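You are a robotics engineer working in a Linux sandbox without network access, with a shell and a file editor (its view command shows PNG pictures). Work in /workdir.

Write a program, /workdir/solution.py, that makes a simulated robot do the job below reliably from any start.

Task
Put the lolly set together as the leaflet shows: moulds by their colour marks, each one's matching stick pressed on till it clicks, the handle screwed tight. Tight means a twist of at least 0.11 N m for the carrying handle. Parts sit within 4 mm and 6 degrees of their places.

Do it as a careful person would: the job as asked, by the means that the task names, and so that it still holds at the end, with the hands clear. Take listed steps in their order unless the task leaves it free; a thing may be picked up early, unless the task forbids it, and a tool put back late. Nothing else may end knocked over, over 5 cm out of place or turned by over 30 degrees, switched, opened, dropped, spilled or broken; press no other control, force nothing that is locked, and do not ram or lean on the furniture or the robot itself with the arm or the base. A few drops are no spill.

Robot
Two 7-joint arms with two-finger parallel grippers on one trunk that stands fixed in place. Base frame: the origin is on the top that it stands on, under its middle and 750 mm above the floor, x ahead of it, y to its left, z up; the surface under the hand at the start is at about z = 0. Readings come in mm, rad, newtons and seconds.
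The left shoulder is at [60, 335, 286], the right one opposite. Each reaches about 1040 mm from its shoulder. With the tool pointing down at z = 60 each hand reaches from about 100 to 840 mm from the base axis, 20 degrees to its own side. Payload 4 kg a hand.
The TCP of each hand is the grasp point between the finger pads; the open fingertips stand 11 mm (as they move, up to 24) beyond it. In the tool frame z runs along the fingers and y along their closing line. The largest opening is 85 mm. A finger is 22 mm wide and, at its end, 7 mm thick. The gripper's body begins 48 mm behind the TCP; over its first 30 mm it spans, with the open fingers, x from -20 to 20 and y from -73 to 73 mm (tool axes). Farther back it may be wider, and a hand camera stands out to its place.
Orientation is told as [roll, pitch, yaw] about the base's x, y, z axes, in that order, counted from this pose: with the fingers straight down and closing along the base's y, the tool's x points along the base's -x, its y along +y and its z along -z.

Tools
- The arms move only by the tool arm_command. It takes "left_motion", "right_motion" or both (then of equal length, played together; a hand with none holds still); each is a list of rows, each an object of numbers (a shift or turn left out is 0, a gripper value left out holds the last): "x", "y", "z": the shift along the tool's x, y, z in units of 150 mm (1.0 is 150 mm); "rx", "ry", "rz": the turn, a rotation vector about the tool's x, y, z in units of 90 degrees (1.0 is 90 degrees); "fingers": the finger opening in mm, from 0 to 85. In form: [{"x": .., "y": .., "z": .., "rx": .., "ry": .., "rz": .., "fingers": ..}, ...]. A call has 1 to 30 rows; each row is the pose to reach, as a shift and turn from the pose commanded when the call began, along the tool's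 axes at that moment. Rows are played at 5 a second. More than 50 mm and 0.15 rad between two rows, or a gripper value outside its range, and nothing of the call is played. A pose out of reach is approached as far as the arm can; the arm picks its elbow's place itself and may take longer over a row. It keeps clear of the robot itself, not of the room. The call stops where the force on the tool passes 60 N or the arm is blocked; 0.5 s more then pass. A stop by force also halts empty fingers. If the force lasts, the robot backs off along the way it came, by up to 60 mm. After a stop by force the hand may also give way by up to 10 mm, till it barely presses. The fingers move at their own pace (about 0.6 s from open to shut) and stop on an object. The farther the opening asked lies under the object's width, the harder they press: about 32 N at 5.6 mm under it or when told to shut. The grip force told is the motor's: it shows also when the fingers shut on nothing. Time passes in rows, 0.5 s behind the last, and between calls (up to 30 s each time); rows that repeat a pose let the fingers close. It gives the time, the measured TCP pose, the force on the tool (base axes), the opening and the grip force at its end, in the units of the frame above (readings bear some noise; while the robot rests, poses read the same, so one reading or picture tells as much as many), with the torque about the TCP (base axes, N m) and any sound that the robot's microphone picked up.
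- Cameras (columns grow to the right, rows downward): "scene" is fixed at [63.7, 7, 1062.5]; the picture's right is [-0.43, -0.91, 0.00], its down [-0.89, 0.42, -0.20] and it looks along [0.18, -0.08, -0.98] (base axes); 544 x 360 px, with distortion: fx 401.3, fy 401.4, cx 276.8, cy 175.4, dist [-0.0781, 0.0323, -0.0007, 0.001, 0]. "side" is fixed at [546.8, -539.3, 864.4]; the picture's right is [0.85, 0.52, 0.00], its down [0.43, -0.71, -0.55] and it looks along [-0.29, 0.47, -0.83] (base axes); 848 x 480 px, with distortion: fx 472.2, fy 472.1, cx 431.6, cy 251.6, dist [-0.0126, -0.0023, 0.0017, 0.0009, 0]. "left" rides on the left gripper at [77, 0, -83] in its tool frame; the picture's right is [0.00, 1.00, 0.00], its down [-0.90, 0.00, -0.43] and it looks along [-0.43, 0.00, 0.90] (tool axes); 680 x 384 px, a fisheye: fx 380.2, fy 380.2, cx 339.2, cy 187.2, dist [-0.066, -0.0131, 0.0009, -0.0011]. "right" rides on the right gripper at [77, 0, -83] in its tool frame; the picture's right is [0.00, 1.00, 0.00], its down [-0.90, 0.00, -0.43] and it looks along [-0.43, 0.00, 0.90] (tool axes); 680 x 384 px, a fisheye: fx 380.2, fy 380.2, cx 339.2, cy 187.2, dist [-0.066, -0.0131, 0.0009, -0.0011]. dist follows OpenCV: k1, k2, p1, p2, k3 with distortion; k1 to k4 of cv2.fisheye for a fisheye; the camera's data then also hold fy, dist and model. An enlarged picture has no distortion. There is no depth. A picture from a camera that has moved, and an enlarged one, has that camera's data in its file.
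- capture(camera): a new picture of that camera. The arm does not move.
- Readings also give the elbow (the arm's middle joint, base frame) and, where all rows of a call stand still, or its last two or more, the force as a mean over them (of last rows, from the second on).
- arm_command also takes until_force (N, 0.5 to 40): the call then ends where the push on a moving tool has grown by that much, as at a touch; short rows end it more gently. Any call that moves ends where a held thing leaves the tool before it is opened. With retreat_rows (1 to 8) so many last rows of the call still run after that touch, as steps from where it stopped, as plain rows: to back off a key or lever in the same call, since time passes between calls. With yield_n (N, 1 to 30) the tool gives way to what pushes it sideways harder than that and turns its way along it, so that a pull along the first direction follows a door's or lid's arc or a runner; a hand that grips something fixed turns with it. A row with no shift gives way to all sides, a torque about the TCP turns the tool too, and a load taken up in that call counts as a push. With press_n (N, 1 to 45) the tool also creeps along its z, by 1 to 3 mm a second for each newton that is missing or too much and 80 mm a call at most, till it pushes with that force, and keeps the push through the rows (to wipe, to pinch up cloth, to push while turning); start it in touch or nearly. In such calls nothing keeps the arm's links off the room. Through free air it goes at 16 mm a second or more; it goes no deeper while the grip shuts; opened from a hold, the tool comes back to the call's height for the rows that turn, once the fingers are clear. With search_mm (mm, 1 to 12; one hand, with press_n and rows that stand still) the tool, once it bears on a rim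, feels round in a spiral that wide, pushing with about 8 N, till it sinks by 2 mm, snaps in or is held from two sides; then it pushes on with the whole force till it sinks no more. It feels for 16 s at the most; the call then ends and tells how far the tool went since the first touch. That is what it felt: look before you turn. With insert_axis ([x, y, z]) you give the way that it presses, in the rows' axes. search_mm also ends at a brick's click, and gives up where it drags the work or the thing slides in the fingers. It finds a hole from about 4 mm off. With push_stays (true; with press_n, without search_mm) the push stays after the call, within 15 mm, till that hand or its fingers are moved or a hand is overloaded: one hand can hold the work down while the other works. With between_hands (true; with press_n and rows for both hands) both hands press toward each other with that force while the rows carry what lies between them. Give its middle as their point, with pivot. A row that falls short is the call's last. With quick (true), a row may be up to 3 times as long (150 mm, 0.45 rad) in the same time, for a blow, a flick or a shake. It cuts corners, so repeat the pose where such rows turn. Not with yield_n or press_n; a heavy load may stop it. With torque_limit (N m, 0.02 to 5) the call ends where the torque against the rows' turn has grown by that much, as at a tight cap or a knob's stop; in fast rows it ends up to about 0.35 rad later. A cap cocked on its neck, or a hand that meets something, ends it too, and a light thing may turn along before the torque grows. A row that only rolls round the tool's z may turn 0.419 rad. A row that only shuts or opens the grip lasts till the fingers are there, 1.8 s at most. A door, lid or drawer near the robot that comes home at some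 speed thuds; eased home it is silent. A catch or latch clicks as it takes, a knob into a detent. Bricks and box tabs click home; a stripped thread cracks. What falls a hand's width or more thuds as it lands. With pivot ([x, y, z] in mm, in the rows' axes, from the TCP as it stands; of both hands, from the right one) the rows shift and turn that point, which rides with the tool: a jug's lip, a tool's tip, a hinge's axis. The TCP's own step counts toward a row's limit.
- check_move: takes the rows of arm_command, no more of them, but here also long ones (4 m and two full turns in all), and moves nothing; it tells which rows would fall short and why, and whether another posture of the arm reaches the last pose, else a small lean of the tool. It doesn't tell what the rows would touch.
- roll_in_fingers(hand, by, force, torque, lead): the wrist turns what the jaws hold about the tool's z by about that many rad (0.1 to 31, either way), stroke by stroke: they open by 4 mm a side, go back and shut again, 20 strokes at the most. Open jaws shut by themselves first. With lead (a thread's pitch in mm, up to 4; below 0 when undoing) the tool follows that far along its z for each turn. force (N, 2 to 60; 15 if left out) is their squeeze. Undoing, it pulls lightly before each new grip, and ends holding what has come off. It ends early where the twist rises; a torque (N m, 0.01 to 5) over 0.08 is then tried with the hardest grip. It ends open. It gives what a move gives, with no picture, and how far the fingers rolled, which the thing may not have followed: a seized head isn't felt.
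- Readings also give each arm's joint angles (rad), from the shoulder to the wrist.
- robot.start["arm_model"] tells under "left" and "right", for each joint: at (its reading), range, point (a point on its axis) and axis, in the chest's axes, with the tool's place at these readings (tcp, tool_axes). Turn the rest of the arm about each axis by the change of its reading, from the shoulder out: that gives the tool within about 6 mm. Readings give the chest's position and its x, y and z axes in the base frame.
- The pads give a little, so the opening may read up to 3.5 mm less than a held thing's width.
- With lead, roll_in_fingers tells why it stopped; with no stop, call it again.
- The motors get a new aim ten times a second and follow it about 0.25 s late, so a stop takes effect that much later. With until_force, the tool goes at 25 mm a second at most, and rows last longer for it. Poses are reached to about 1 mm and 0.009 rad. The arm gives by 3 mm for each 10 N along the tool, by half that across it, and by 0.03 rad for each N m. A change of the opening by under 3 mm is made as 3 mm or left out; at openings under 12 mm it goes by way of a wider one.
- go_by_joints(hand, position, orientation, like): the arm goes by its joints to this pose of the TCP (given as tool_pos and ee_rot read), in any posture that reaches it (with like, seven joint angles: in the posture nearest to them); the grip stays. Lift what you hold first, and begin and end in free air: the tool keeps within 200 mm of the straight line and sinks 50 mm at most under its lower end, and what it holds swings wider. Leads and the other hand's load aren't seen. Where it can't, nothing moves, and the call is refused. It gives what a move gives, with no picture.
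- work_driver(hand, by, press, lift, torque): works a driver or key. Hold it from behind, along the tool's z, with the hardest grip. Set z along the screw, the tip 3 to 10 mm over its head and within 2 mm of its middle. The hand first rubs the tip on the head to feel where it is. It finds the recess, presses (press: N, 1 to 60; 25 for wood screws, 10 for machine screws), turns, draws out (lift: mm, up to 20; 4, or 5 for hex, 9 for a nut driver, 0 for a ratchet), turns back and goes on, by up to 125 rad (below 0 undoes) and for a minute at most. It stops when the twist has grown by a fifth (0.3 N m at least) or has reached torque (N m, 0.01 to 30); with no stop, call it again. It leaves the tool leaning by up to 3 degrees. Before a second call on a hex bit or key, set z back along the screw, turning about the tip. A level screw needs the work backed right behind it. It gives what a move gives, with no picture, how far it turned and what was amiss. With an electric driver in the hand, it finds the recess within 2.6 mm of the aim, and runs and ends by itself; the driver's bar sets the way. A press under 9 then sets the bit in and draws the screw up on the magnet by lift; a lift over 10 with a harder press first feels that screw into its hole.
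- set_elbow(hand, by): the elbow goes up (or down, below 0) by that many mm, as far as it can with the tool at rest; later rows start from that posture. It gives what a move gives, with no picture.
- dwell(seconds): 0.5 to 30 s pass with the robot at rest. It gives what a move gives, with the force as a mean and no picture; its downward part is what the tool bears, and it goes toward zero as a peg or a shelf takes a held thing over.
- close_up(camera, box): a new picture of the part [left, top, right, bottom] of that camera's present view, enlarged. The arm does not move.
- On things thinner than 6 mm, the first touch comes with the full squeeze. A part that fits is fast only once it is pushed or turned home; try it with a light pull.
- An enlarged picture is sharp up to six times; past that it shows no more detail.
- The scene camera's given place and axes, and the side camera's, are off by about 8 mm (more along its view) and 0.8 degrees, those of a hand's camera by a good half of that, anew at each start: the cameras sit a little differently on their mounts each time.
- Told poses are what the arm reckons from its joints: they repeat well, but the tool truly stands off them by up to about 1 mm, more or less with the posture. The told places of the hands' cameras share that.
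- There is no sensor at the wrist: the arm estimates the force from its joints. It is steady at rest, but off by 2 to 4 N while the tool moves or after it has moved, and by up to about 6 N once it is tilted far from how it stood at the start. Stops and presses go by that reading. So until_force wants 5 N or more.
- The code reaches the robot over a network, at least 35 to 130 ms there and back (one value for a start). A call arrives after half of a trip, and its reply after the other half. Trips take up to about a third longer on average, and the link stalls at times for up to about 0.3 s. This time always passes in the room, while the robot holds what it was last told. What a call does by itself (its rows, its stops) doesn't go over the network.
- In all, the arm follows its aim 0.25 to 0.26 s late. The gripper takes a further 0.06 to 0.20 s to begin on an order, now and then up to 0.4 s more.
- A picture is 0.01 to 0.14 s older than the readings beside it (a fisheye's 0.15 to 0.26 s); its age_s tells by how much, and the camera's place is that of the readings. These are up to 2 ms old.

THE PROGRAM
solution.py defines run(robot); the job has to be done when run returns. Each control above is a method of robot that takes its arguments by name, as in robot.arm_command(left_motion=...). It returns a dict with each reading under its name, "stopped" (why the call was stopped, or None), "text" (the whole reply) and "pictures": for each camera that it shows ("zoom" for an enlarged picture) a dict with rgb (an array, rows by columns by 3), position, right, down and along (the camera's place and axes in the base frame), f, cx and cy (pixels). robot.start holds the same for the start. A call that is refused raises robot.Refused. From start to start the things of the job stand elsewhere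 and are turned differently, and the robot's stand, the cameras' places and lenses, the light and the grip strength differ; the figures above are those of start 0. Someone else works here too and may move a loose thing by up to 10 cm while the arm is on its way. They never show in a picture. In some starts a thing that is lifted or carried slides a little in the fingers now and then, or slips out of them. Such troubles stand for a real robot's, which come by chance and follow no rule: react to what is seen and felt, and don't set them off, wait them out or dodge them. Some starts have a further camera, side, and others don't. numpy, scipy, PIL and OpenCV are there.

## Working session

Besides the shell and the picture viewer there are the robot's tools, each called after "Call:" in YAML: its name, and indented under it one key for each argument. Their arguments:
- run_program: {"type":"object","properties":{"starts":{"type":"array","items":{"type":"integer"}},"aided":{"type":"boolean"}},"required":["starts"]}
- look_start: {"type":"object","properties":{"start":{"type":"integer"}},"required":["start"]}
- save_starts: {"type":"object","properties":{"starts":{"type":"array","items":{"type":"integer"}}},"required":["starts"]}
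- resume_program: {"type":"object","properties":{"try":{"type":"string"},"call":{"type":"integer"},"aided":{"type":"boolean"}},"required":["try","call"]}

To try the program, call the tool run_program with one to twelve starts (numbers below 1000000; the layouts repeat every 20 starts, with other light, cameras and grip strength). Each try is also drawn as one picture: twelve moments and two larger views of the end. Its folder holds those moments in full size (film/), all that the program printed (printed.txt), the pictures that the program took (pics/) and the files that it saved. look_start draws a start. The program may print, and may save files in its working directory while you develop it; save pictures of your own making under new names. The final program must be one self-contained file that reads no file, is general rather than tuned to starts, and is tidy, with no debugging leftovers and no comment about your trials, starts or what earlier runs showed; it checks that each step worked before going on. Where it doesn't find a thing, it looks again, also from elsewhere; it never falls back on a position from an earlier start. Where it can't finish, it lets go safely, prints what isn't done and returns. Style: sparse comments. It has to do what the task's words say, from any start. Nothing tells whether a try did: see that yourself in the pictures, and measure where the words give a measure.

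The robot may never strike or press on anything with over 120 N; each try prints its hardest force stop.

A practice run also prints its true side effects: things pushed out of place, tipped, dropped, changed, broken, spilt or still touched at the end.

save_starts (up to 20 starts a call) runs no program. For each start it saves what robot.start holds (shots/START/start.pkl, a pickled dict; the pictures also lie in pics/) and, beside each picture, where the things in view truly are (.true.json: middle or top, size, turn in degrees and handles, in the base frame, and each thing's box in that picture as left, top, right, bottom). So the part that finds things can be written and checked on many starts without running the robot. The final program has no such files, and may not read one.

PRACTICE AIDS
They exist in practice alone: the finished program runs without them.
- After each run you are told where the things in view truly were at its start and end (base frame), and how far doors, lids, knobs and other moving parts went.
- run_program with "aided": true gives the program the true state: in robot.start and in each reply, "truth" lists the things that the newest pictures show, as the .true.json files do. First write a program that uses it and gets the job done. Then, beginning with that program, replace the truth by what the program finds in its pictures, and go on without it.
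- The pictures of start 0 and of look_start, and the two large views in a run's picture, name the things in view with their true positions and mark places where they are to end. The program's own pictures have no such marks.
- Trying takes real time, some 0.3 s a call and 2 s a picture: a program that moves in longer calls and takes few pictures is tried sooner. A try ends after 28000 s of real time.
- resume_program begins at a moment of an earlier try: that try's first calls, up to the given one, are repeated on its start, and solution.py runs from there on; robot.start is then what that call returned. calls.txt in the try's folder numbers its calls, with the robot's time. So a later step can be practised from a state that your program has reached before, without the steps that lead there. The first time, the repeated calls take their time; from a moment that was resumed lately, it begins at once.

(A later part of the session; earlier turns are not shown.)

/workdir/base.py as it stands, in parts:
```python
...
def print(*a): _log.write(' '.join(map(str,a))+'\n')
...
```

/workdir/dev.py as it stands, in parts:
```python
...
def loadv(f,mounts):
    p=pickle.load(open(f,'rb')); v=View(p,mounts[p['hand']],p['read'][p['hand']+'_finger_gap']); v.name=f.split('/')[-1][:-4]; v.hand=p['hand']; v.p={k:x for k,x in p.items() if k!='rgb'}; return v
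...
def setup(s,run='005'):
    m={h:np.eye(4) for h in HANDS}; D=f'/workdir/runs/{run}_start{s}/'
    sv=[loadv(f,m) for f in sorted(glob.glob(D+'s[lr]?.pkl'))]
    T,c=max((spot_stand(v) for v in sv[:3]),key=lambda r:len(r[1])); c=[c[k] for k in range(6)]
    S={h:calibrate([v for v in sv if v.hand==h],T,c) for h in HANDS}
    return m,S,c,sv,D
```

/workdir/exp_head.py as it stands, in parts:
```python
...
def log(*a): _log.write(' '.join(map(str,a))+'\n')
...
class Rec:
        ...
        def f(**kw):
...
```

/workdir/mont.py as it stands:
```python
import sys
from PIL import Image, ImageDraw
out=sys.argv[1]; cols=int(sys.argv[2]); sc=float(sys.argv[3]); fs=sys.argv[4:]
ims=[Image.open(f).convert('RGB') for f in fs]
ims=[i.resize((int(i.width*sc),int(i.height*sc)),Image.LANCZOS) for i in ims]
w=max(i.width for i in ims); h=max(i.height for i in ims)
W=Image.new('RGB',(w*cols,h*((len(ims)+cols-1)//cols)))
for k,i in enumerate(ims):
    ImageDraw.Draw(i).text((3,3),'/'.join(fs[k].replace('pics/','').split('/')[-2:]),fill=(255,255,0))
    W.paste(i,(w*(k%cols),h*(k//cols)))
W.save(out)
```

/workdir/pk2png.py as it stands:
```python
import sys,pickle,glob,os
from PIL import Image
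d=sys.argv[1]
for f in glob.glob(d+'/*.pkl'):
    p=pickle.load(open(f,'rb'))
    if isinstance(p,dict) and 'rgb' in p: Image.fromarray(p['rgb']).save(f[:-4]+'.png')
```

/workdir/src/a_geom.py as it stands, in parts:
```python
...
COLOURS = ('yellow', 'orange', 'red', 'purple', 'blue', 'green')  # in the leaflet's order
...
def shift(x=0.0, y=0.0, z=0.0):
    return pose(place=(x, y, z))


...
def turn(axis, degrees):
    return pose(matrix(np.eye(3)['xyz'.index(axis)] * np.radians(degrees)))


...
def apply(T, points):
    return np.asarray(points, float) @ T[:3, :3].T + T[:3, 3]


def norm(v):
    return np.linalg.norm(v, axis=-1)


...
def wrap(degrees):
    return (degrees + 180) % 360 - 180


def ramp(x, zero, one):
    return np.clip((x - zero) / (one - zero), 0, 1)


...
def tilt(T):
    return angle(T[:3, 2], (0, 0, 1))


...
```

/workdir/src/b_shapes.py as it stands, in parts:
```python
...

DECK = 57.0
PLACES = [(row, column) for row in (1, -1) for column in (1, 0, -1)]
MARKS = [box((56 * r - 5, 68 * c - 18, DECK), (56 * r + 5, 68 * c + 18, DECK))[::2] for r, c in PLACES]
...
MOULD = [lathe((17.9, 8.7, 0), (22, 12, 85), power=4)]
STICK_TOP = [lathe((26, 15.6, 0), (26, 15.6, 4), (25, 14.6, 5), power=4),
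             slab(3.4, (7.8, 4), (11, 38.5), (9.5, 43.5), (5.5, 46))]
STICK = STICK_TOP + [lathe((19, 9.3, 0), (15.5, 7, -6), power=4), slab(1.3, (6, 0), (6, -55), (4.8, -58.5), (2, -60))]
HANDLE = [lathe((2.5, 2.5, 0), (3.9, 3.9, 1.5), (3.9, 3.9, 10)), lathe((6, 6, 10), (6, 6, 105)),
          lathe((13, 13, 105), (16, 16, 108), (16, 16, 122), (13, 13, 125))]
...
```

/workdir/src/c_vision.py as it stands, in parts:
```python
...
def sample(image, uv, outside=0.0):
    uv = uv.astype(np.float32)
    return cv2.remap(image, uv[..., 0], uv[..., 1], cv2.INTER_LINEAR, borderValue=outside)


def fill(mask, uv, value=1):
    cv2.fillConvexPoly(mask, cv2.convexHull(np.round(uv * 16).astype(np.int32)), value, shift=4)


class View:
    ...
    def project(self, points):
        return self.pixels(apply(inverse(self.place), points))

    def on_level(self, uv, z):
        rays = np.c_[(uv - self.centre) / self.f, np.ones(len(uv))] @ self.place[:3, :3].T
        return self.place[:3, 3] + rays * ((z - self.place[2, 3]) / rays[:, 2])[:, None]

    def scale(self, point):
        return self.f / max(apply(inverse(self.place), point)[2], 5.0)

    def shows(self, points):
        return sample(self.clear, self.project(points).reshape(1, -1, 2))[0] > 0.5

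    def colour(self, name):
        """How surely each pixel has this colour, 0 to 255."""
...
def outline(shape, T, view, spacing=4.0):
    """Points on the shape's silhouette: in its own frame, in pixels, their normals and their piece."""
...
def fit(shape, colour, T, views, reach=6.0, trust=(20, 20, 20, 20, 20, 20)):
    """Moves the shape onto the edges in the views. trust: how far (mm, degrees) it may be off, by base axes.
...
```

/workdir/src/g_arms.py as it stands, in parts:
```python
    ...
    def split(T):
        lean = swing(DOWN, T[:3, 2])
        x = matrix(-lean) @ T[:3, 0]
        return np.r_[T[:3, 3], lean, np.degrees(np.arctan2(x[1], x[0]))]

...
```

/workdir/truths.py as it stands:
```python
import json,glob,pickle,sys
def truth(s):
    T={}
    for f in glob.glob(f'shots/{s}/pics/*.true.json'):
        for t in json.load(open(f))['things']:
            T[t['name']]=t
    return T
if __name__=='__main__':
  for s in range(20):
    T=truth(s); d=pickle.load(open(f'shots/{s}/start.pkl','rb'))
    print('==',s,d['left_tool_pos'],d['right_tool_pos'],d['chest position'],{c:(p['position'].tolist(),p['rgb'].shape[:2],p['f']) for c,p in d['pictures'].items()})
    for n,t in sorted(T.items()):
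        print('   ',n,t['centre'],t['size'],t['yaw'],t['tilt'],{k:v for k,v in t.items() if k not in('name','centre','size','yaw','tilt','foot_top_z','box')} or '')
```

```bash
cd /workdir; P=runs/007_start0; cat $P/log.txt | grep -v " pic " | sed "s/_motion//g; s/'//g; s/, /,/g" | tail -n +9| cut -c1-480; python3 pk2png.py $P;  python3 mont.py pics/m.png 5 0.47 $P/{b3,b6,b7,b845}.png $P/h?.png
```

```text
(np.float64(264.57371373588876),np.float64(28.316082087376586),np.float64(-47.492593160856075))
#9 t28 arm_ {left: 16} [228.5,181.3,172.0] F[-0.3,1.3,-1.1] M[-0.14,-0.28,-0.06] gap 39.5/0.1  
[230.8 180.1  82.3] yaw 91.0 tilt 0.5 0.9893048128342246
#11 t30 arm_ {left: 5} [230.7,180.3,113.5] F[0.0,0.8,-1.1] M[-0.04,-0.16,0.0] gap 39.5/0.1  
#12 t31 arm_ {left: 2} [230.7,180.3,113.5] F[0.7,0.1,0.0] M[0.06,-0.08,-0.09] gap 8.0/31.9  
#13 t33 arm_ {left: 8} [230.4,179.7,214.1] F[0.1,0.2,-1.8] M[-0.05,-0.01,-0.12] gap 8.0/31.7  
#14 t38 arm_ {left: 20,right: 20} [328.0,6.5,198.4] F[0.6,0.5,-2.1] M[-0.09,-0.06,-0.03] gap 8.0/31.5 [328.9,-154.7,213.2] F[-0.5,0.6,0.8] M[-0.2,0.09,0.15] gap 35.7/0.1  
[327.9   6.2 167.2] yaw 90.1 tilt 0.1 [328.3   6.7 168.5] yaw 91.1 tilt 8.5 0.7571428571428571
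#16 t41 arm_ {left: 12,until_force: 7} [328.5,5.7,153.8] F[-1.0,2.6,2.4] M[-0.25,-0.15,0.04] gap 8.0/31.9  
#17 t43 arm_ {left: 11,until_force: 7} [327.1,6.1,124.7] F[-0.6,1.2,0.0] M[-0.3,-0.13,0.04] gap 8.0/32.0 STOP stopped in row 10 (left hand): touch heard: snap
[(red lolly mould,[327.0,7.0,51.0],-90.0,0,{}),(red lolly stick,[327.0,7.0,86.0],-90.0,0,{})]
#19 t45 arm_ {left: 7,until_force: 15} [327.9,6.5,124.9] F[0.7,1.0,-0.3] M[-0.21,0.01,-0.07] gap 8.0/31.4 STOP stopped in row 6 (left hand): touch 
[(red lolly mould,[327.0,7.0,51.0],-90.0,1,{}),(red lolly stick,[327.0,7.0,86.0],-90.0,1,{})]
#21 t47 arm_ {left: 6,press_n: 20} [327.9,5.4,124.5] F[-0.8,3.0,20.3] M[0.15,0.16,-0.03] gap 8.0/31.7  
[(red lolly mould,[327.0,6.0,50.0],-90.0,0,{}),(red lolly stick,[327.0,7.0,86.0],-90.0,0,{})]
#23 t49 arm_ {left: 6,press_n: 30} [328.4,4.5,124.2] F[-1.5,3.7,29.7] M[0.2,0.25,-0.01] gap 8.0/32.1  
[(red lolly mould,[328.0,6.0,50.0],-90.0,0,{}),(red lolly stick,[328.0,6.0,86.0],-89.0,0,{})]
#25 t51 arm_ {left: 6,press_n: 45} [328.9,3.2,122.1] F[-3.0,8.6,46.7] M[-0.09,0.32,0.03] gap 8.0/32.2  
[(red lolly mould,[328.0,5.0,50.0],-90.0,0,{}),(red lolly stick,[328.0,5.0,86.0],-90.0,0,{})]
#27 t53 arm_ {left: 2} [328.6,3.4,122.6] F[1.0,2.4,-1.6] M[-0.29,-0.01,-0.02] gap 29.7/0.0  
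#28 t58 arm_ {left: 20,right: 20} [349.7,332.1,308.9] F[0.1,0.1,-0.3] M[-0.02,-0.12,-0.04] gap 29.7/0.1 [380.4,-249.8,329.9] F[-0.3,2.4,1.0] M[-0.51,0.09,0.07] gap 35.7/0.1  
[[   0.1    -0.83   -0.55  463.  ]
 [   0.14    0.56   -0.82 -140.7 ]
 [   0.98    0.      0.17    4.3 ]
 [   0.      0.      0.      1.  ]]
[[   0.55    0.83   -0.1   424.79]
 [   0.82   -0.56   -0.14 -197.52]
 [  -0.17    0.     -0.98   30.59]
 [   0.      0.      0.      1.  ]] (np.float64(436.0166205955747),np.float64(39.43871462023903),np.float64(24.98982597794651))
#29 t61 arm_ {right: 15} [431.2,-188.3,99.1] F[0.9,2.1,0.5] M[-0.26,0.06,-0.06] gap 39.5/0.0  
[ 463.6 -140.5    6. ] yaw 56.3 tilt 81.4 0.9789029535864979
#31 t63 arm_ {right: 6} [425.1,-197.6,31.1] F[0.8,2.4,1.9] M[-0.3,0.09,0.11] gap 39.5/0.0  
#32 t64 arm_ {right: 2} [425.2,-197.6,31.0] F[0.7,2.4,2.0] M[-0.29,0.09,0.1] gap 11.5/32.4  
#33 t68 arm_ {right: 17} [385.6,-136.0,287.1] F[0.1,1.7,-0.2] M[-0.29,0.11,0.16] gap 11.5/31.5  
#34 t72 arm_ {right: 16} [330.3,-49.8,290.3] F[-1.5,0.6,-0.5] M[-0.02,0.03,0.07] gap 11.5/31.8  
[330.8 -90.6 229.4] yaw -90.1 tilt 45.2 [330.7 -91.2 230.3] yaw -90.2 tilt 45.3 1.0
(np.float64(386.32712130470225),np.float64(52.99661670761701),np.float64(-11.0229203116902)) (np.float64(355.72247806263573),np.float64(55.58437608285454),np.float64(-67.25686312265904))
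#36 t74 arm_ {left: 8} [330.6,43.3,363.2] F[-0.6,2.5,-3.1] M[-0.55,-0.12,0.1] gap 54.9/0.0  
[330.8 -90.6 229.4] yaw -90.1 tilt 45.2 [330.4 -92.3 231.3] yaw -88.7 tilt 45.8 0.9235880398671097
#38 every row is in reach
#39 every row is in reach
#40 t76 arm_ {left: 7} [332.6,0.9,321.8] F[0.2,2.1,-2.1] M[-0.55,-0.19,-0.09] gap 54.9/0.0  
#42 t78 arm_ {left: 2} [332.8,1.2,321.9] F[-1.1,2.5,-1.7] M[-0.27,-0.33,0.17] gap 31.1/32.0  
#43 t79 arm_ {right: 2} [330.4,-50.1,290.5] F[-1.6,0.8,-0.1] M[-0.03,-0.01,-0.02] gap 45.1/0.2  
#44 t82 arm_ {right: 9} [349.2,-329.6,329.1] F[-0.4,3.5,1.0] M[-0.58,0.01,0.23] gap 45.1/0.1  
#45 t86 arm_ {left: 21,right: 21} [295.6,-62.6,211.2] F[-0.7,1.5,-0.8] M[-0.34,-0.16,-0.01] gap 31.1/32.0 [344.4,-197.0,221.1] F[-0.8,2.0,-0.2] M[-0.29,-0.07,0.17] gap 45.1/0.1  
[(lolly stand,[295.0,-62.0,35.0],-90.0,0,{}),(carrying handle,[296.0,-61.0,144.0],-176.0,1,{})]
[295.4 -62.6  81.2] yaw 180.0 tilt 0.0 [297.6 -63.8  81.4] yaw -178.9 tilt 1.4 0.9702380952380952
[295.4 -62.6  81.2] yaw 180.0 tilt 0.0 [297.4 -63.   81. ] yaw -179.4 tilt 1.2 0.8913043478260869
[295.4 -62.6  81.2] yaw 180.0 tilt 0.0 [297.6 -63.7  81.1] yaw -179.7 tilt 1.5 0.9170854271356784
#48 t88 arm_ {left: 3} [295.9,-63.6,205.0] F[0.7,2.4,-0.8] M[-0.43,-0.04,0.01] gap 31.1/31.9  
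#49 t90 arm_ {left: 11,until_force: 6} [295.6,-64.4,195.2] F[0.9,0.3,-0.9] M[0.03,-0.01,0.12] gap 31.1/31.5 STOP stopped in row 8 (left hand): touch 
[(lolly stand,[295.0,-62.0,35.0],-90.0,0,{}),(carrying handle,[295.0,-62.0,128.0],-177.0,0,{})]
#51 t113 roll {hand: left,by: 6,lead: 1.5} [295.2,-62.4,193.7] F[-0.3,1.6,-0.8] M[-0.16,-0.14,0.02] gap 46.9/0.0  fingers rolled: 6.004|strokes: 3
[(lolly stand,[295.0,-62.0,35.0],-90.0,0,{}),(carrying handle,[295.0,-62.0,126.0],-163.0,0,{})]
#53 t182 roll {hand: left,by: 31,lead: 1.5,torque: 0.18} [294.7,-62.5,189.2] F[-0.4,0.3,-1.2] M[0.08,-0.24,-0.05] gap 45.8/0.1 STOP the twist at the wrist rose to the torque asked for fingers rolled: 12.252|strokes: 6|stopped: the twist at the wrist rose to the torque asked for
[(lolly stand,[295.0,-62.0,35.0],-91.0,0,{}),(carrying handle,[295.0,-62.0,122.0],-175.0,0,{})]
#55 t183 arm_ {left: 3} [294.5,-62.4,249.5] F[-1.1,1.0,-0.7] M[-0.14,-0.16,-0.05] gap 45.8/0.0  
[(lolly stand,[295.0,-62.0,35.0],-91.0,0,{}),(carrying handle,[295.0,-62.0,122.0],-175.0,0,{})]
```

View /workdir/pics/m.png

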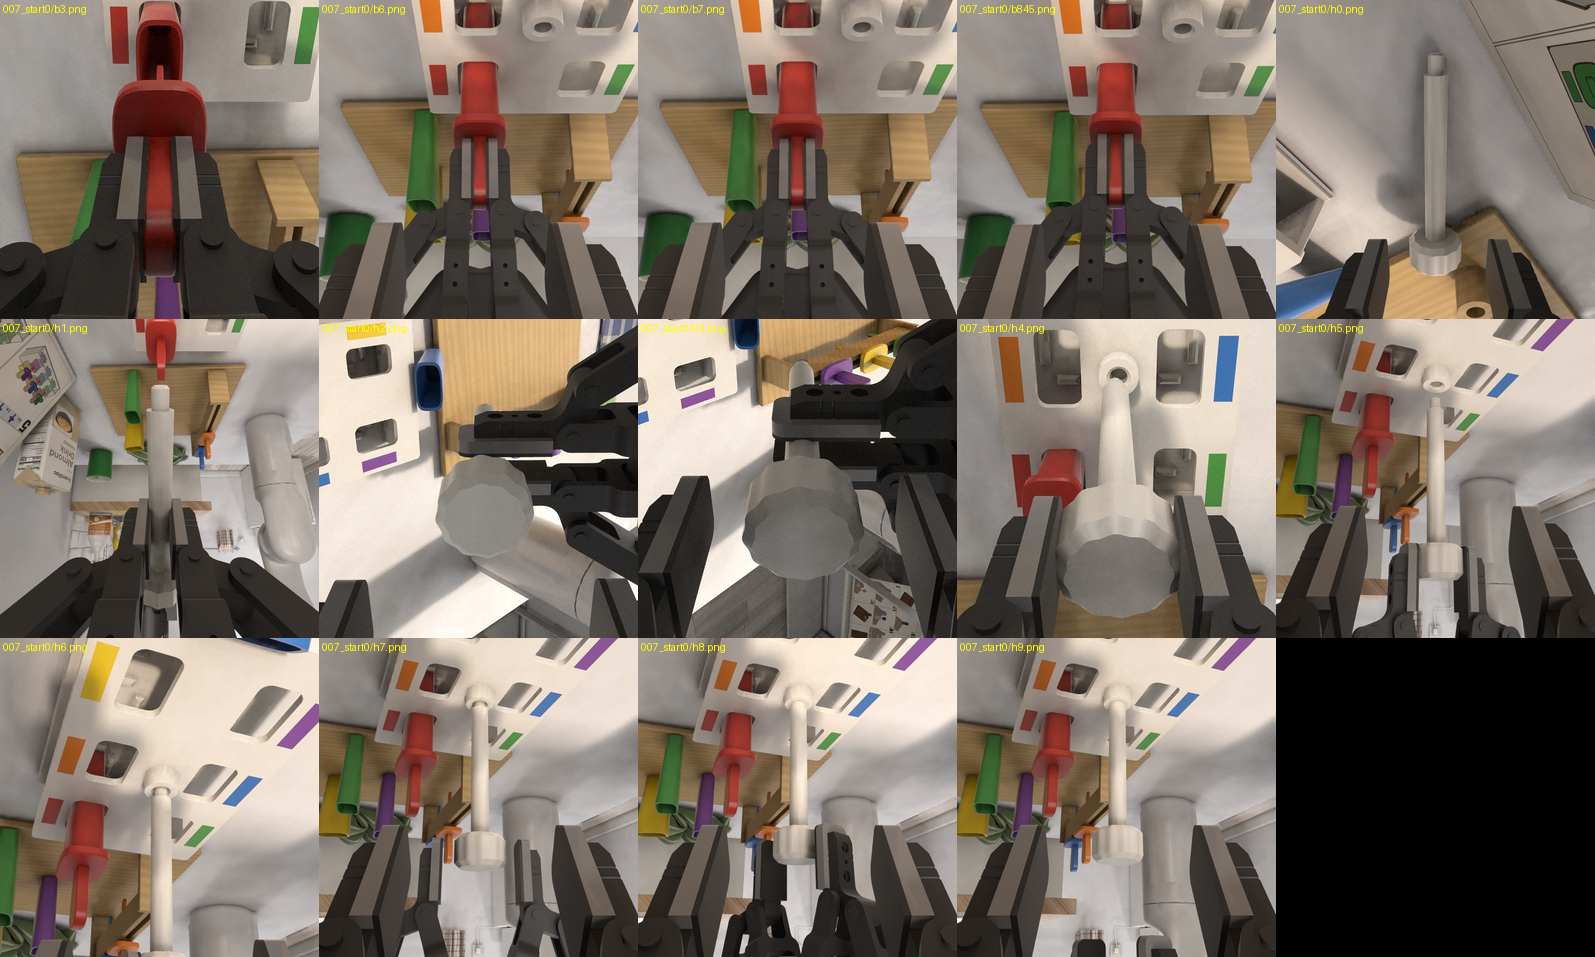

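```bash
cd /workdir
cat > src/e_find.py <<'E'
# ---------------------------------------------------------------- finding the parts

WORK_AREA = (90, 660), (-760, 760)


def grid(*axes):
    return np.stack(np.meshgrid(*axes, indexing='ij'), -1)


def spill(shape, colour, T, views):
    """Share of the outline where the colour goes on outside the shape."""
    outside = [np.zeros(1)]
    for view in views:
        _, uv, normals, _ = outline(shape, T, view)
        if len(uv):
            outside.append(sample(view.colour(colour), (uv + normals * (2 + 2 * view.scale(T[:3, 3])))[None])[0])
    return np.concatenate(outside).mean() / 255


def nearest_views(views, point, count=6):
    seeing = [view for view in views if view.shows(point)[0]]
    return sorted(seeing, key=lambda view: -view.scale(point))[:count]


def evidence(view, colour, known):
    """Per pixel, how much speaks for a loose part of this colour; known things of the colour say nothing."""
    blank = 1 - view.clear
    for piece in known:
        fill(blank, view.project(piece))
    blank = cv2.dilate(blank, np.ones((5, 5), np.uint8))
    others = np.max([view.colour(name) for name in COLOURS if name != colour], axis=0) / 255
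    own = view.colour(colour) / 255
    return ((own - 0.4 * (1 - others * (1 - own))) * (1 - blank)).astype(np.float32)


def coloured_spots(views, maps):
    """Middles of the lumps of space that have the colour in nearly all views."""
    cells = grid(np.arange(*WORK_AREA[0], 7.0), np.arange(*WORK_AREA[1], 7.0), np.arange(6.0, 160, 9))
    votes = np.array([sample(m, view.project(cells).reshape(len(cells), -1, 2)) for view, m in zip(views, maps)])
    pro, contra = (votes > 0.15).sum(0), (votes < -0.15).sum(0)
    labels, count = ndimage.label(((pro >= 2) & (pro >= 1.5 * contra)).reshape(cells.shape[:3]), np.ones((3, 3, 3)))
    lumps = [cells[labels == k + 1] for k in range(count)]
    return [lump.mean(0) for lump in sorted(lumps, key=len, reverse=True)[:6] if len(lump) >= 10]


def match(shape, attitudes, spot, views, maps, keep=3):
    """The poses near spot whose silhouettes cover the most evidence."""
    middle = (np.vstack(shape).min(0) + np.vstack(shape).max(0)) / 2
    places = spot + grid(*[np.arange(-28, 29, 3.5)] * 2, np.arange(-35, 36, 5.0)).reshape(-1, 3)
    crops = []
    for view, m in zip(views, maps):
        zoom, centre = 0.45 / view.scale(spot), view.project(spot)
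        crop = sample(m, centre + (grid(*[np.arange(-50, 51)] * 2)[..., ::-1]) / zoom)
        crops.append((view, zoom, centre, crop, (view.project(places)[None] - centre) * zoom + 50))
    found = []
    for attitude in attitudes:
        T = attitude @ shift(*-middle)
        total = np.where(places[:, 2] + apply(T, np.vstack(shape))[:, 2].min() < -6, -1e6, 0.0)
        for view, zoom, centre, crop, where in crops:
            mask = np.zeros((65, 65), np.float32)
            for piece in shape:
                fill(mask, (view.project(apply(T, piece) + spot) - centre) * zoom * 0.96 + 32)
            total += sample(cv2.filter2D(crop, -1, mask, borderType=cv2.BORDER_CONSTANT), where)[0]
        found.append((total.max(), shift(*places[total.argmax()]) @ T))
    return [T for _, T in sorted(found, key=lambda f: -f[0])[:keep]]


def find_coloured(kind, colour, views, known):
    """The pose of a loose mould or stick, standing, leaning or lying; None if it is not in the views."""
    maps = {view: evidence(view, colour, known) for view in views}
    spots = coloured_spots(views, list(maps.values()))
    standing = [turn('z', yaw) for yaw in range(0, 180, 12)]
    fallen = [turn('z', heading) @ turn('x', lean) @ turn('z', roll)
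              for heading in range(0, 360, 15) for lean in (22, 45, 70, 90, 110) for roll in (0, 90)]
    fallen += [T @ turn('x', 180) for T in standing]
    whole, top = (MOULD, MOULD) if kind == 'mould' else (STICK, STICK_TOP)
    best = 0.4, None
    for shape, attitudes, keep in ((top, standing, 2), (whole, fallen, 6)):
        for spot in spots:
            near = nearest_views(views, spot)
            for T in match(shape, attitudes, spot, near, [maps[view] for view in near], keep):
                T = fit(shape, colour, T, near)[0]
                T, share = fit(shape, colour, T, near, reach=3)
                best = max(best, (share - 2 * spill(shape, colour, T, near), T), key=lambda b: b[0])
        if best[0] > 0.75:
            break
    return best[1]


def handle_guesses(view, count=4):
    """Places and headings where a picture, laid flat on the table, shows a plain shaft with a knob."""
    cell, half = 1.5, 210
    origin = view.on_level(np.array([view.rgb.shape[1::-1]]) * (0.5, 0.42), 15)[0]
    steps = np.arange(-half, half + 1) * cell
    uv = view.project(origin + grid(steps, steps, [0.0])[:, :, 0].transpose(1, 0, 2))
    rgb = sample(cv2.GaussianBlur(view.rgb, (0, 0), 0.4 * cell * view.scale(origin)), uv)
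    plain = sample(view.clear, uv) * ramp(np.ptp(rgb, axis=2) / (rgb.max(2) + 1), 0.3, 0.18) * ramp(rgb.max(2), 35, 60)
    layers = np.dstack([np.log(rgb[..., 2] + 25), plain]).astype(np.float32)

    def mean(image, length, width, x=0.0, y=0.0):
        blurred = cv2.blur(image, (int(length / cell) | 1, int(width / cell) | 1))
        return np.roll(blurred, (-round(x / cell), -round(y / cell)), (1, 0))

    found = []
    for heading in range(0, 180, 3):
        M = cv2.getRotationMatrix2D((half, half), heading, 1)
        light, grey = cv2.split(cv2.warpAffine(layers, M, layers.shape[:2]))
        gy, gx = map(abs, np.gradient(light))
        along = cv2.dilate(gy / (gy + 2 * gx + 0.015), np.ones((2, 1), np.uint8))
        across = cv2.dilate(gx / (gx + 2 * gy + 0.015), np.ones((1, 3), np.uint8))
        shaft = np.sqrt(abs(mean(along, 88, 1, y=-6) * mean(along, 88, 1, y=6))) * mean(grey * ramp(gx, 0.06, 0.02), 88, 5)
        for way in (1, -1):
            knob = (mean(along, 15, 3, 58 * way, 15) + mean(along, 15, 3, 58 * way, -15) + mean(across, 1, 24, 68 * way)
                    + mean(across, 1, 7, 47 * way, 11) / 2 + mean(across, 1, 7, 47 * way, -11) / 2) / 4
            beyond = (mean(along, 24, 1, -74 * way, 6) + mean(along, 24, 1, -74 * way, -6)) / 2
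            score = shaft * knob * mean(grey, 12, 22, 58 * way) * (1 - 0.7 * beyond)
            _, value, _, at = cv2.minMaxLoc(score)
            place = origin[:2] + (cv2.invertAffineTransform(M) @ (*at, 1) - half) * cell
            found.append((value, place, heading + 90 - 90 * way))
    guesses = []
    for guess in sorted(found, key=lambda f: -f[0]):
        if len(guesses) < count and all(norm(guess[1] - g[1]) > 15 or abs(wrap(guess[2] - g[2])) > 15 for g in guesses):
            guesses.append(guess)
    return guesses


def plainness(T, views):
    """Share of the handle's middle line that looks evenly white or grey."""
    line, shares = apply(T, [(0, 0, z) for z in np.r_[14:98:3, 110:121:3]]), []
    for view in views:
        rgb = sample(view.rgb, view.project(line)[None])[0][view.shows(line)]
        if len(rgb) > 3:
            even = abs(np.gradient(np.log(rgb[:, 2] + 25))) < 0.07
            shares.append(np.mean(even & (np.ptp(rgb, axis=1) < 0.25 * rgb.max(1)) & (rgb.max(1) > 45)))
    return np.mean(shares) if shares else 0.0


def find_handle(views):
    guesses = sorted((guess for view in views for guess in handle_guesses(view)), key=lambda g: -g[0])
    best = 0.5, None
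    for _, place, heading in guesses[:10]:
        near = nearest_views(views, np.r_[place, 15], 5)
        for height, rise in ((11, 6), (16, 0), (16, 10), (21, 6)) if len(near) > 1 else ():
            T = shift(*place, height) @ turn('z', heading) @ turn('y', 90 - rise) @ shift(z=-57.5)
            T = fit(HANDLE, None, T, near, reach=4)[0]
            T, share = fit(HANDLE, None, T, near, reach=2)
            best = max(best, (share * plainness(T, near), T), key=lambda b: b[0])
    return best[1]


# ---------------------------------------------------------------- everything else on the table

def edge_points(view, others):
    """Points in space on the edges of one picture, by matching small patches in the others."""
    light = np.log(view.rgb + 25)
    rise = norm(np.dstack(np.gradient(light, axis=(0, 1)))) * cv2.erode(view.clear, np.ones((9, 9), np.uint8), borderValue=0)
    size = min(rise.shape) // 4
    blocks = rise[:4 * size, :4 * size].reshape(size, 4, size, 4).swapaxes(1, 2).reshape(size, size, 16)
    row, column = np.nonzero(blocks.max(2) > 0.06)
    within = blocks.argmax(2)[row, column]
    uv = np.c_[4 * column + within % 4, 4 * row + within // 4].astype(float)
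    if not len(uv):
        return np.zeros((0, 3))
    patch = grid([-3, -1, 1, 3], [-3, -1, 1, 3]).reshape(-1, 2)

    def signature(image, centres):
        values = sample(image, centres[:, None] + patch)
        values = (values - values.mean(1, keepdims=True)).reshape(len(uv), -1)
        return values / (norm(values)[:, None] + 0.03)

    own, eye = signature(light, uv), view.place[2, 3]
    levels = eye - 1 / np.linspace(1 / (eye + 12), 1 / (eye - 270), 130)
    images = [np.log(other.rgb + 25) for other in others]
    likeness = np.zeros((len(levels), len(uv)))
    for k, z in enumerate(levels):
        points = view.on_level(uv, z)
        each = np.sort([(own * signature(image, o.project(points))).sum(1) for o, image in zip(others, images)], axis=0)
        likeness[k] = each[-3:].mean(0)
    best = likeness.argmax(0)
    rival = np.where(abs(levels[:, None] - levels[best]) > 14, likeness, 0).max(0)
    sure = (likeness.max(0) > 0.7) & (likeness.max(0) > rival + 0.08)
    return view.on_level(uv[sure], levels[best[sure]])


def surroundings(views):
    """Points on whatever rises from the table: edges that several views agree on, and the wooden boards."""
    clouds = [edge_points(view, sorted(views, key=lambda v: norm(v.place[:3, 3] - view.place[:3, 3]))[1:5]) for view in views]
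    points = np.vstack(clouds)
    support = sum(cKDTree(cloud).query(points, distance_upper_bound=7)[0] < 7 for cloud in clouds if len(cloud))
    cells = grid(np.arange(*WORK_AREA[0], 3.0), np.arange(*WORK_AREA[1], 3.0), [BOARD])[:, :, 0]
    wood, bare = np.zeros((2, *cells.shape[:2]))
    for view in views:
        uv = view.project(cells)
        hue, sat, _ = cv2.split(cv2.cvtColor(sample(view.rgb, uv) / 255, cv2.COLOR_RGB2HSV))
        wood += sample(view.clear, uv) * ((abs(hue - 34) < 6) & (sat > 0.24) & (sat < 0.62))
        bare += sample(view.clear, uv) * (sat < 0.16)
    boards = ndimage.binary_opening(ndimage.binary_fill_holes(wood > np.maximum(bare, 1)), np.ones((9, 9)))
    return np.vstack([points[(support >= 3) & (points[:, 2] > 4)], cells[boards]])


E
sed -i 's/^DECK = 57.0/BOARD, DECK, BOSS = 10.0, 57.0, 69.0/' src/b_shapes.py
cat > t2.py <<'E'
from dev import *
for s in map(int,sys.argv[1:]):
    m,S,c,sv,D=setup(s); tr=truth(s); vs=[loadv(f,m) for f in sorted(glob.glob(D+'v??.pkl'))]
    out=[]; P={}; t=time.time()
    for kind in('mould','stick'):
        for col in COLOURS:
            T=find_coloured(kind,col,vs,[apply(S['left'],MARKS[c.index(col)])]); g=tr[f'{col} lolly {kind}']; P[kind,col]=T
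            if T is None: out.append(col[0]+kind[0]+' NONE'); continue
            e=apply(T,(0,0,42.5 if kind=='mould' else -7))-g['centre']; dy=(np.degrees(np.arctan2(T[1,0],T[0,0]))-g['yaw']+90)%180-90
            sh=MOULD if kind=='mould' else STICK_TOP; near=nearest_views(vs,T[:3,3])
            out.append('%s%s %.1f/%.0f/%.0f q%.2f'%(col[0],kind[0],norm(e),dy,tilt(T)-g['tilt'],fit(sh,col,T,near,2)[1]-2*spill(sh,col,T,near)))
    t1=time.time(); T=find_handle(vs); g=tr['carrying handle']; P['handle',None]=T
    if T is None: out.append('H NONE')
    else:
        near=nearest_views(vs,T[:3,3],5); out.append('H %.1f/%.0f q%.2f %.2f'%(norm(apply(T,(0,0,62.5))-g['centre']),tilt(T)-g['tilt'],fit(HANDLE,None,T,near,2)[1],plainness(T,near)))
    t2=time.time(); C=surroundings(vs)
    print(s,' | '.join(out),'t %.0f %.0f %.0f'%(t1-t,t2-t1,time.time()-t2),len(C),flush=True)
    pickle.dump((S,c,P,C),open(f'/tmp/world{s}.pkl','wb'))
E
export OMP_NUM_THREADS=1 OPENBLAS_NUM_THREADS=1; python3 t2.py 0 1 6 8 9 & python3 t2.py 11 13 14 15 18; wait
```

```text
0 ym 4.2/0/1 q0.51 | om 2.6/1/2 q0.68 | rm 4.5/-3/4 q0.44 | pm 3.4/-3/2 q0.54 | bm 1.1/-0/-3 q0.70 | gm NONE | ys 1.9/1/2 q0.74 | os 3.2/-1/0 q0.66 | rs 2.0/-3/1 q0.77 | ps 1.1/1/0 q0.77 | bs 1.8/-1/1 q0.89 | gs 1.5/1/1 q0.85 | H 1.8/1 q0.88 0.94 t 93 8 38 32552
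11 ym 3.0/3/-2 q0.92 | om 4.0/-0/1 q0.65 | rm 6.4/-1/3 q0.37 | pm 3.7/-2/2 q0.57 | bm 3.9/-46/3 q0.59 | gm 6.4/2/5 q0.42 | ys 2.2/1/1 q0.67 | os 2.7/-1/1 q0.59 | rs 4.9/-2/2 q0.84 | ps 4.6/1/3 q0.64 | bs 1.8/-1/1 q0.97 | gs 2.3/0/2 q0.83 | H 4.0/2 q0.88 0.98 t 103 10 35 28427
1 ym 2.7/0/0 q0.68 | om 2.1/-0/1 q0.80 | rm 3.8/-0/3 q0.43 | pm 6.3/-1/3 q0.54 | bm 2.4/-1/-1 q0.76 | gm 2.7/-2/176 q0.43 | ys 1.5/0/1 q0.92 | os 4.7/-1/1 q0.76 | rs 4.4/-0/1 q0.79 | ps 1.3/-0/0 q0.78 | bs 3.1/-1/1 q0.94 | gs 1.4/-0/1 q0.90 | H 1.3/-0 q0.91 0.94 t 56 9 34 33147
13 ym 1.5/-1/1 q0.52 | om 8.9/-2/1 q0.73 | rm 5.6/1/5 q0.47 | pm 7.4/-3/3 q0.59 | bm 5.1/-1/1 q0.60 | gm 2.8/-0/-0 q0.76 | ys 1.9/1/0 q0.81 | os 3.8/-2/1 q0.70 | rs 3.6/-2/1 q0.86 | ps 1.5/-0/1 q0.81 | bs 2.1/0/2 q0.75 | gs 1.5/-1/1 q0.89 | H 1.7/1 q0.93 0.97 t 87 7 32 33395
6 ym 2.7/2/0 q0.62 | om 1.9/1/-2 q0.94 | rm 4.6/-2/2 q0.52 | pm 2.3/1/1 q0.63 | bm 7.1/-2/3 q0.55 | gm 4.4/-1/178 q0.43 | ys 1.5/-0/1 q0.98 | os 2.2/-1/1 q0.82 | rs 2.3/0/0 q0.94 | ps 1.4/-0/0 q0.99 | bs 2.1/-2/1 q0.91 | gs 1.3/-0/0 q0.94 | H 2.8/-1 q0.94 0.98 t 64 9 31 33428
14 ym NONE | om 2.9/0/1 q0.61 | rm NONE | pm 3.1/5/3 q0.45 | bm 3.8/2/3 q0.48 | gm NONE | ys 1.3/-0/2 q0.65 | os 1.8/0/2 q0.73 | rs 2.9/-1/1 q0.73 | ps 3.3/-0/1 q0.77 | bs 2.0/1/2 q0.75 | gs 1.2/1/3 q0.66 | H 2.8/0 q0.89 0.96 t 109 7 32 30428
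8 ym 0.8/-2/-1 q0.91 | om 2.8/-0/0 q0.93 | rm 6.1/-1/5 q0.54 | pm 1.5/1/2 q0.65 | bm 6.4/-3/2 q0.44 | gm 5.0/-2/176 q0.42 | ys 2.1/-0/1 q0.94 | os 1.1/1/1 q0.80 | rs 0.7/1/0 q0.98 | ps 1.4/1/0 q0.95 | bs 1.0/-0/1 q1.00 | gs 1.9/-0/1 q0.88 | H 1.7/0 q0.89 0.97 t 67 9 33 32354
15 ym 4.1/1/2 q0.67 | om 1.4/0/-3 q0.91 | rm 6.3/3/177 q0.49 | pm 7.4/-3/3 q0.49 | bm 1.4/1/1 q0.64 | gm 0.5/-1/0 q0.93 | ys 1.2/1/1 q0.76 | os 1.9/-1/0 q0.78 | rs 2.7/-2/2 q0.83 | ps 0.8/-0/1 q0.79 | bs 2.4/0/1 q0.89 | gs 1.7/1/1 q0.79 | H 1.6/1 q0.85 0.89 t 79 9 31 32429
Still running in the background as job /tmp/bash_jobs.1000/f11c5d029a0b (pid 2042).
```

```bash
cd /workdir; ls; wc -l src/*.py
```

```text
ba.py
ba2.py
base.py
cal0.pkl
cstat.py
dev.py
exp1.py
exp2.py
exp_head.py
geo.py
mont.py
pics
pk2png.py
runs
shots
solution.py
src
start0
t1.py
t2.py
truths.py
   90 src/a_geom.py
   46 src/b_shapes.py
  148 src/c_vision.py
   55 src/d_stand.py
  200 src/e_find.py
  137 src/g_arms.py
  676 total
```

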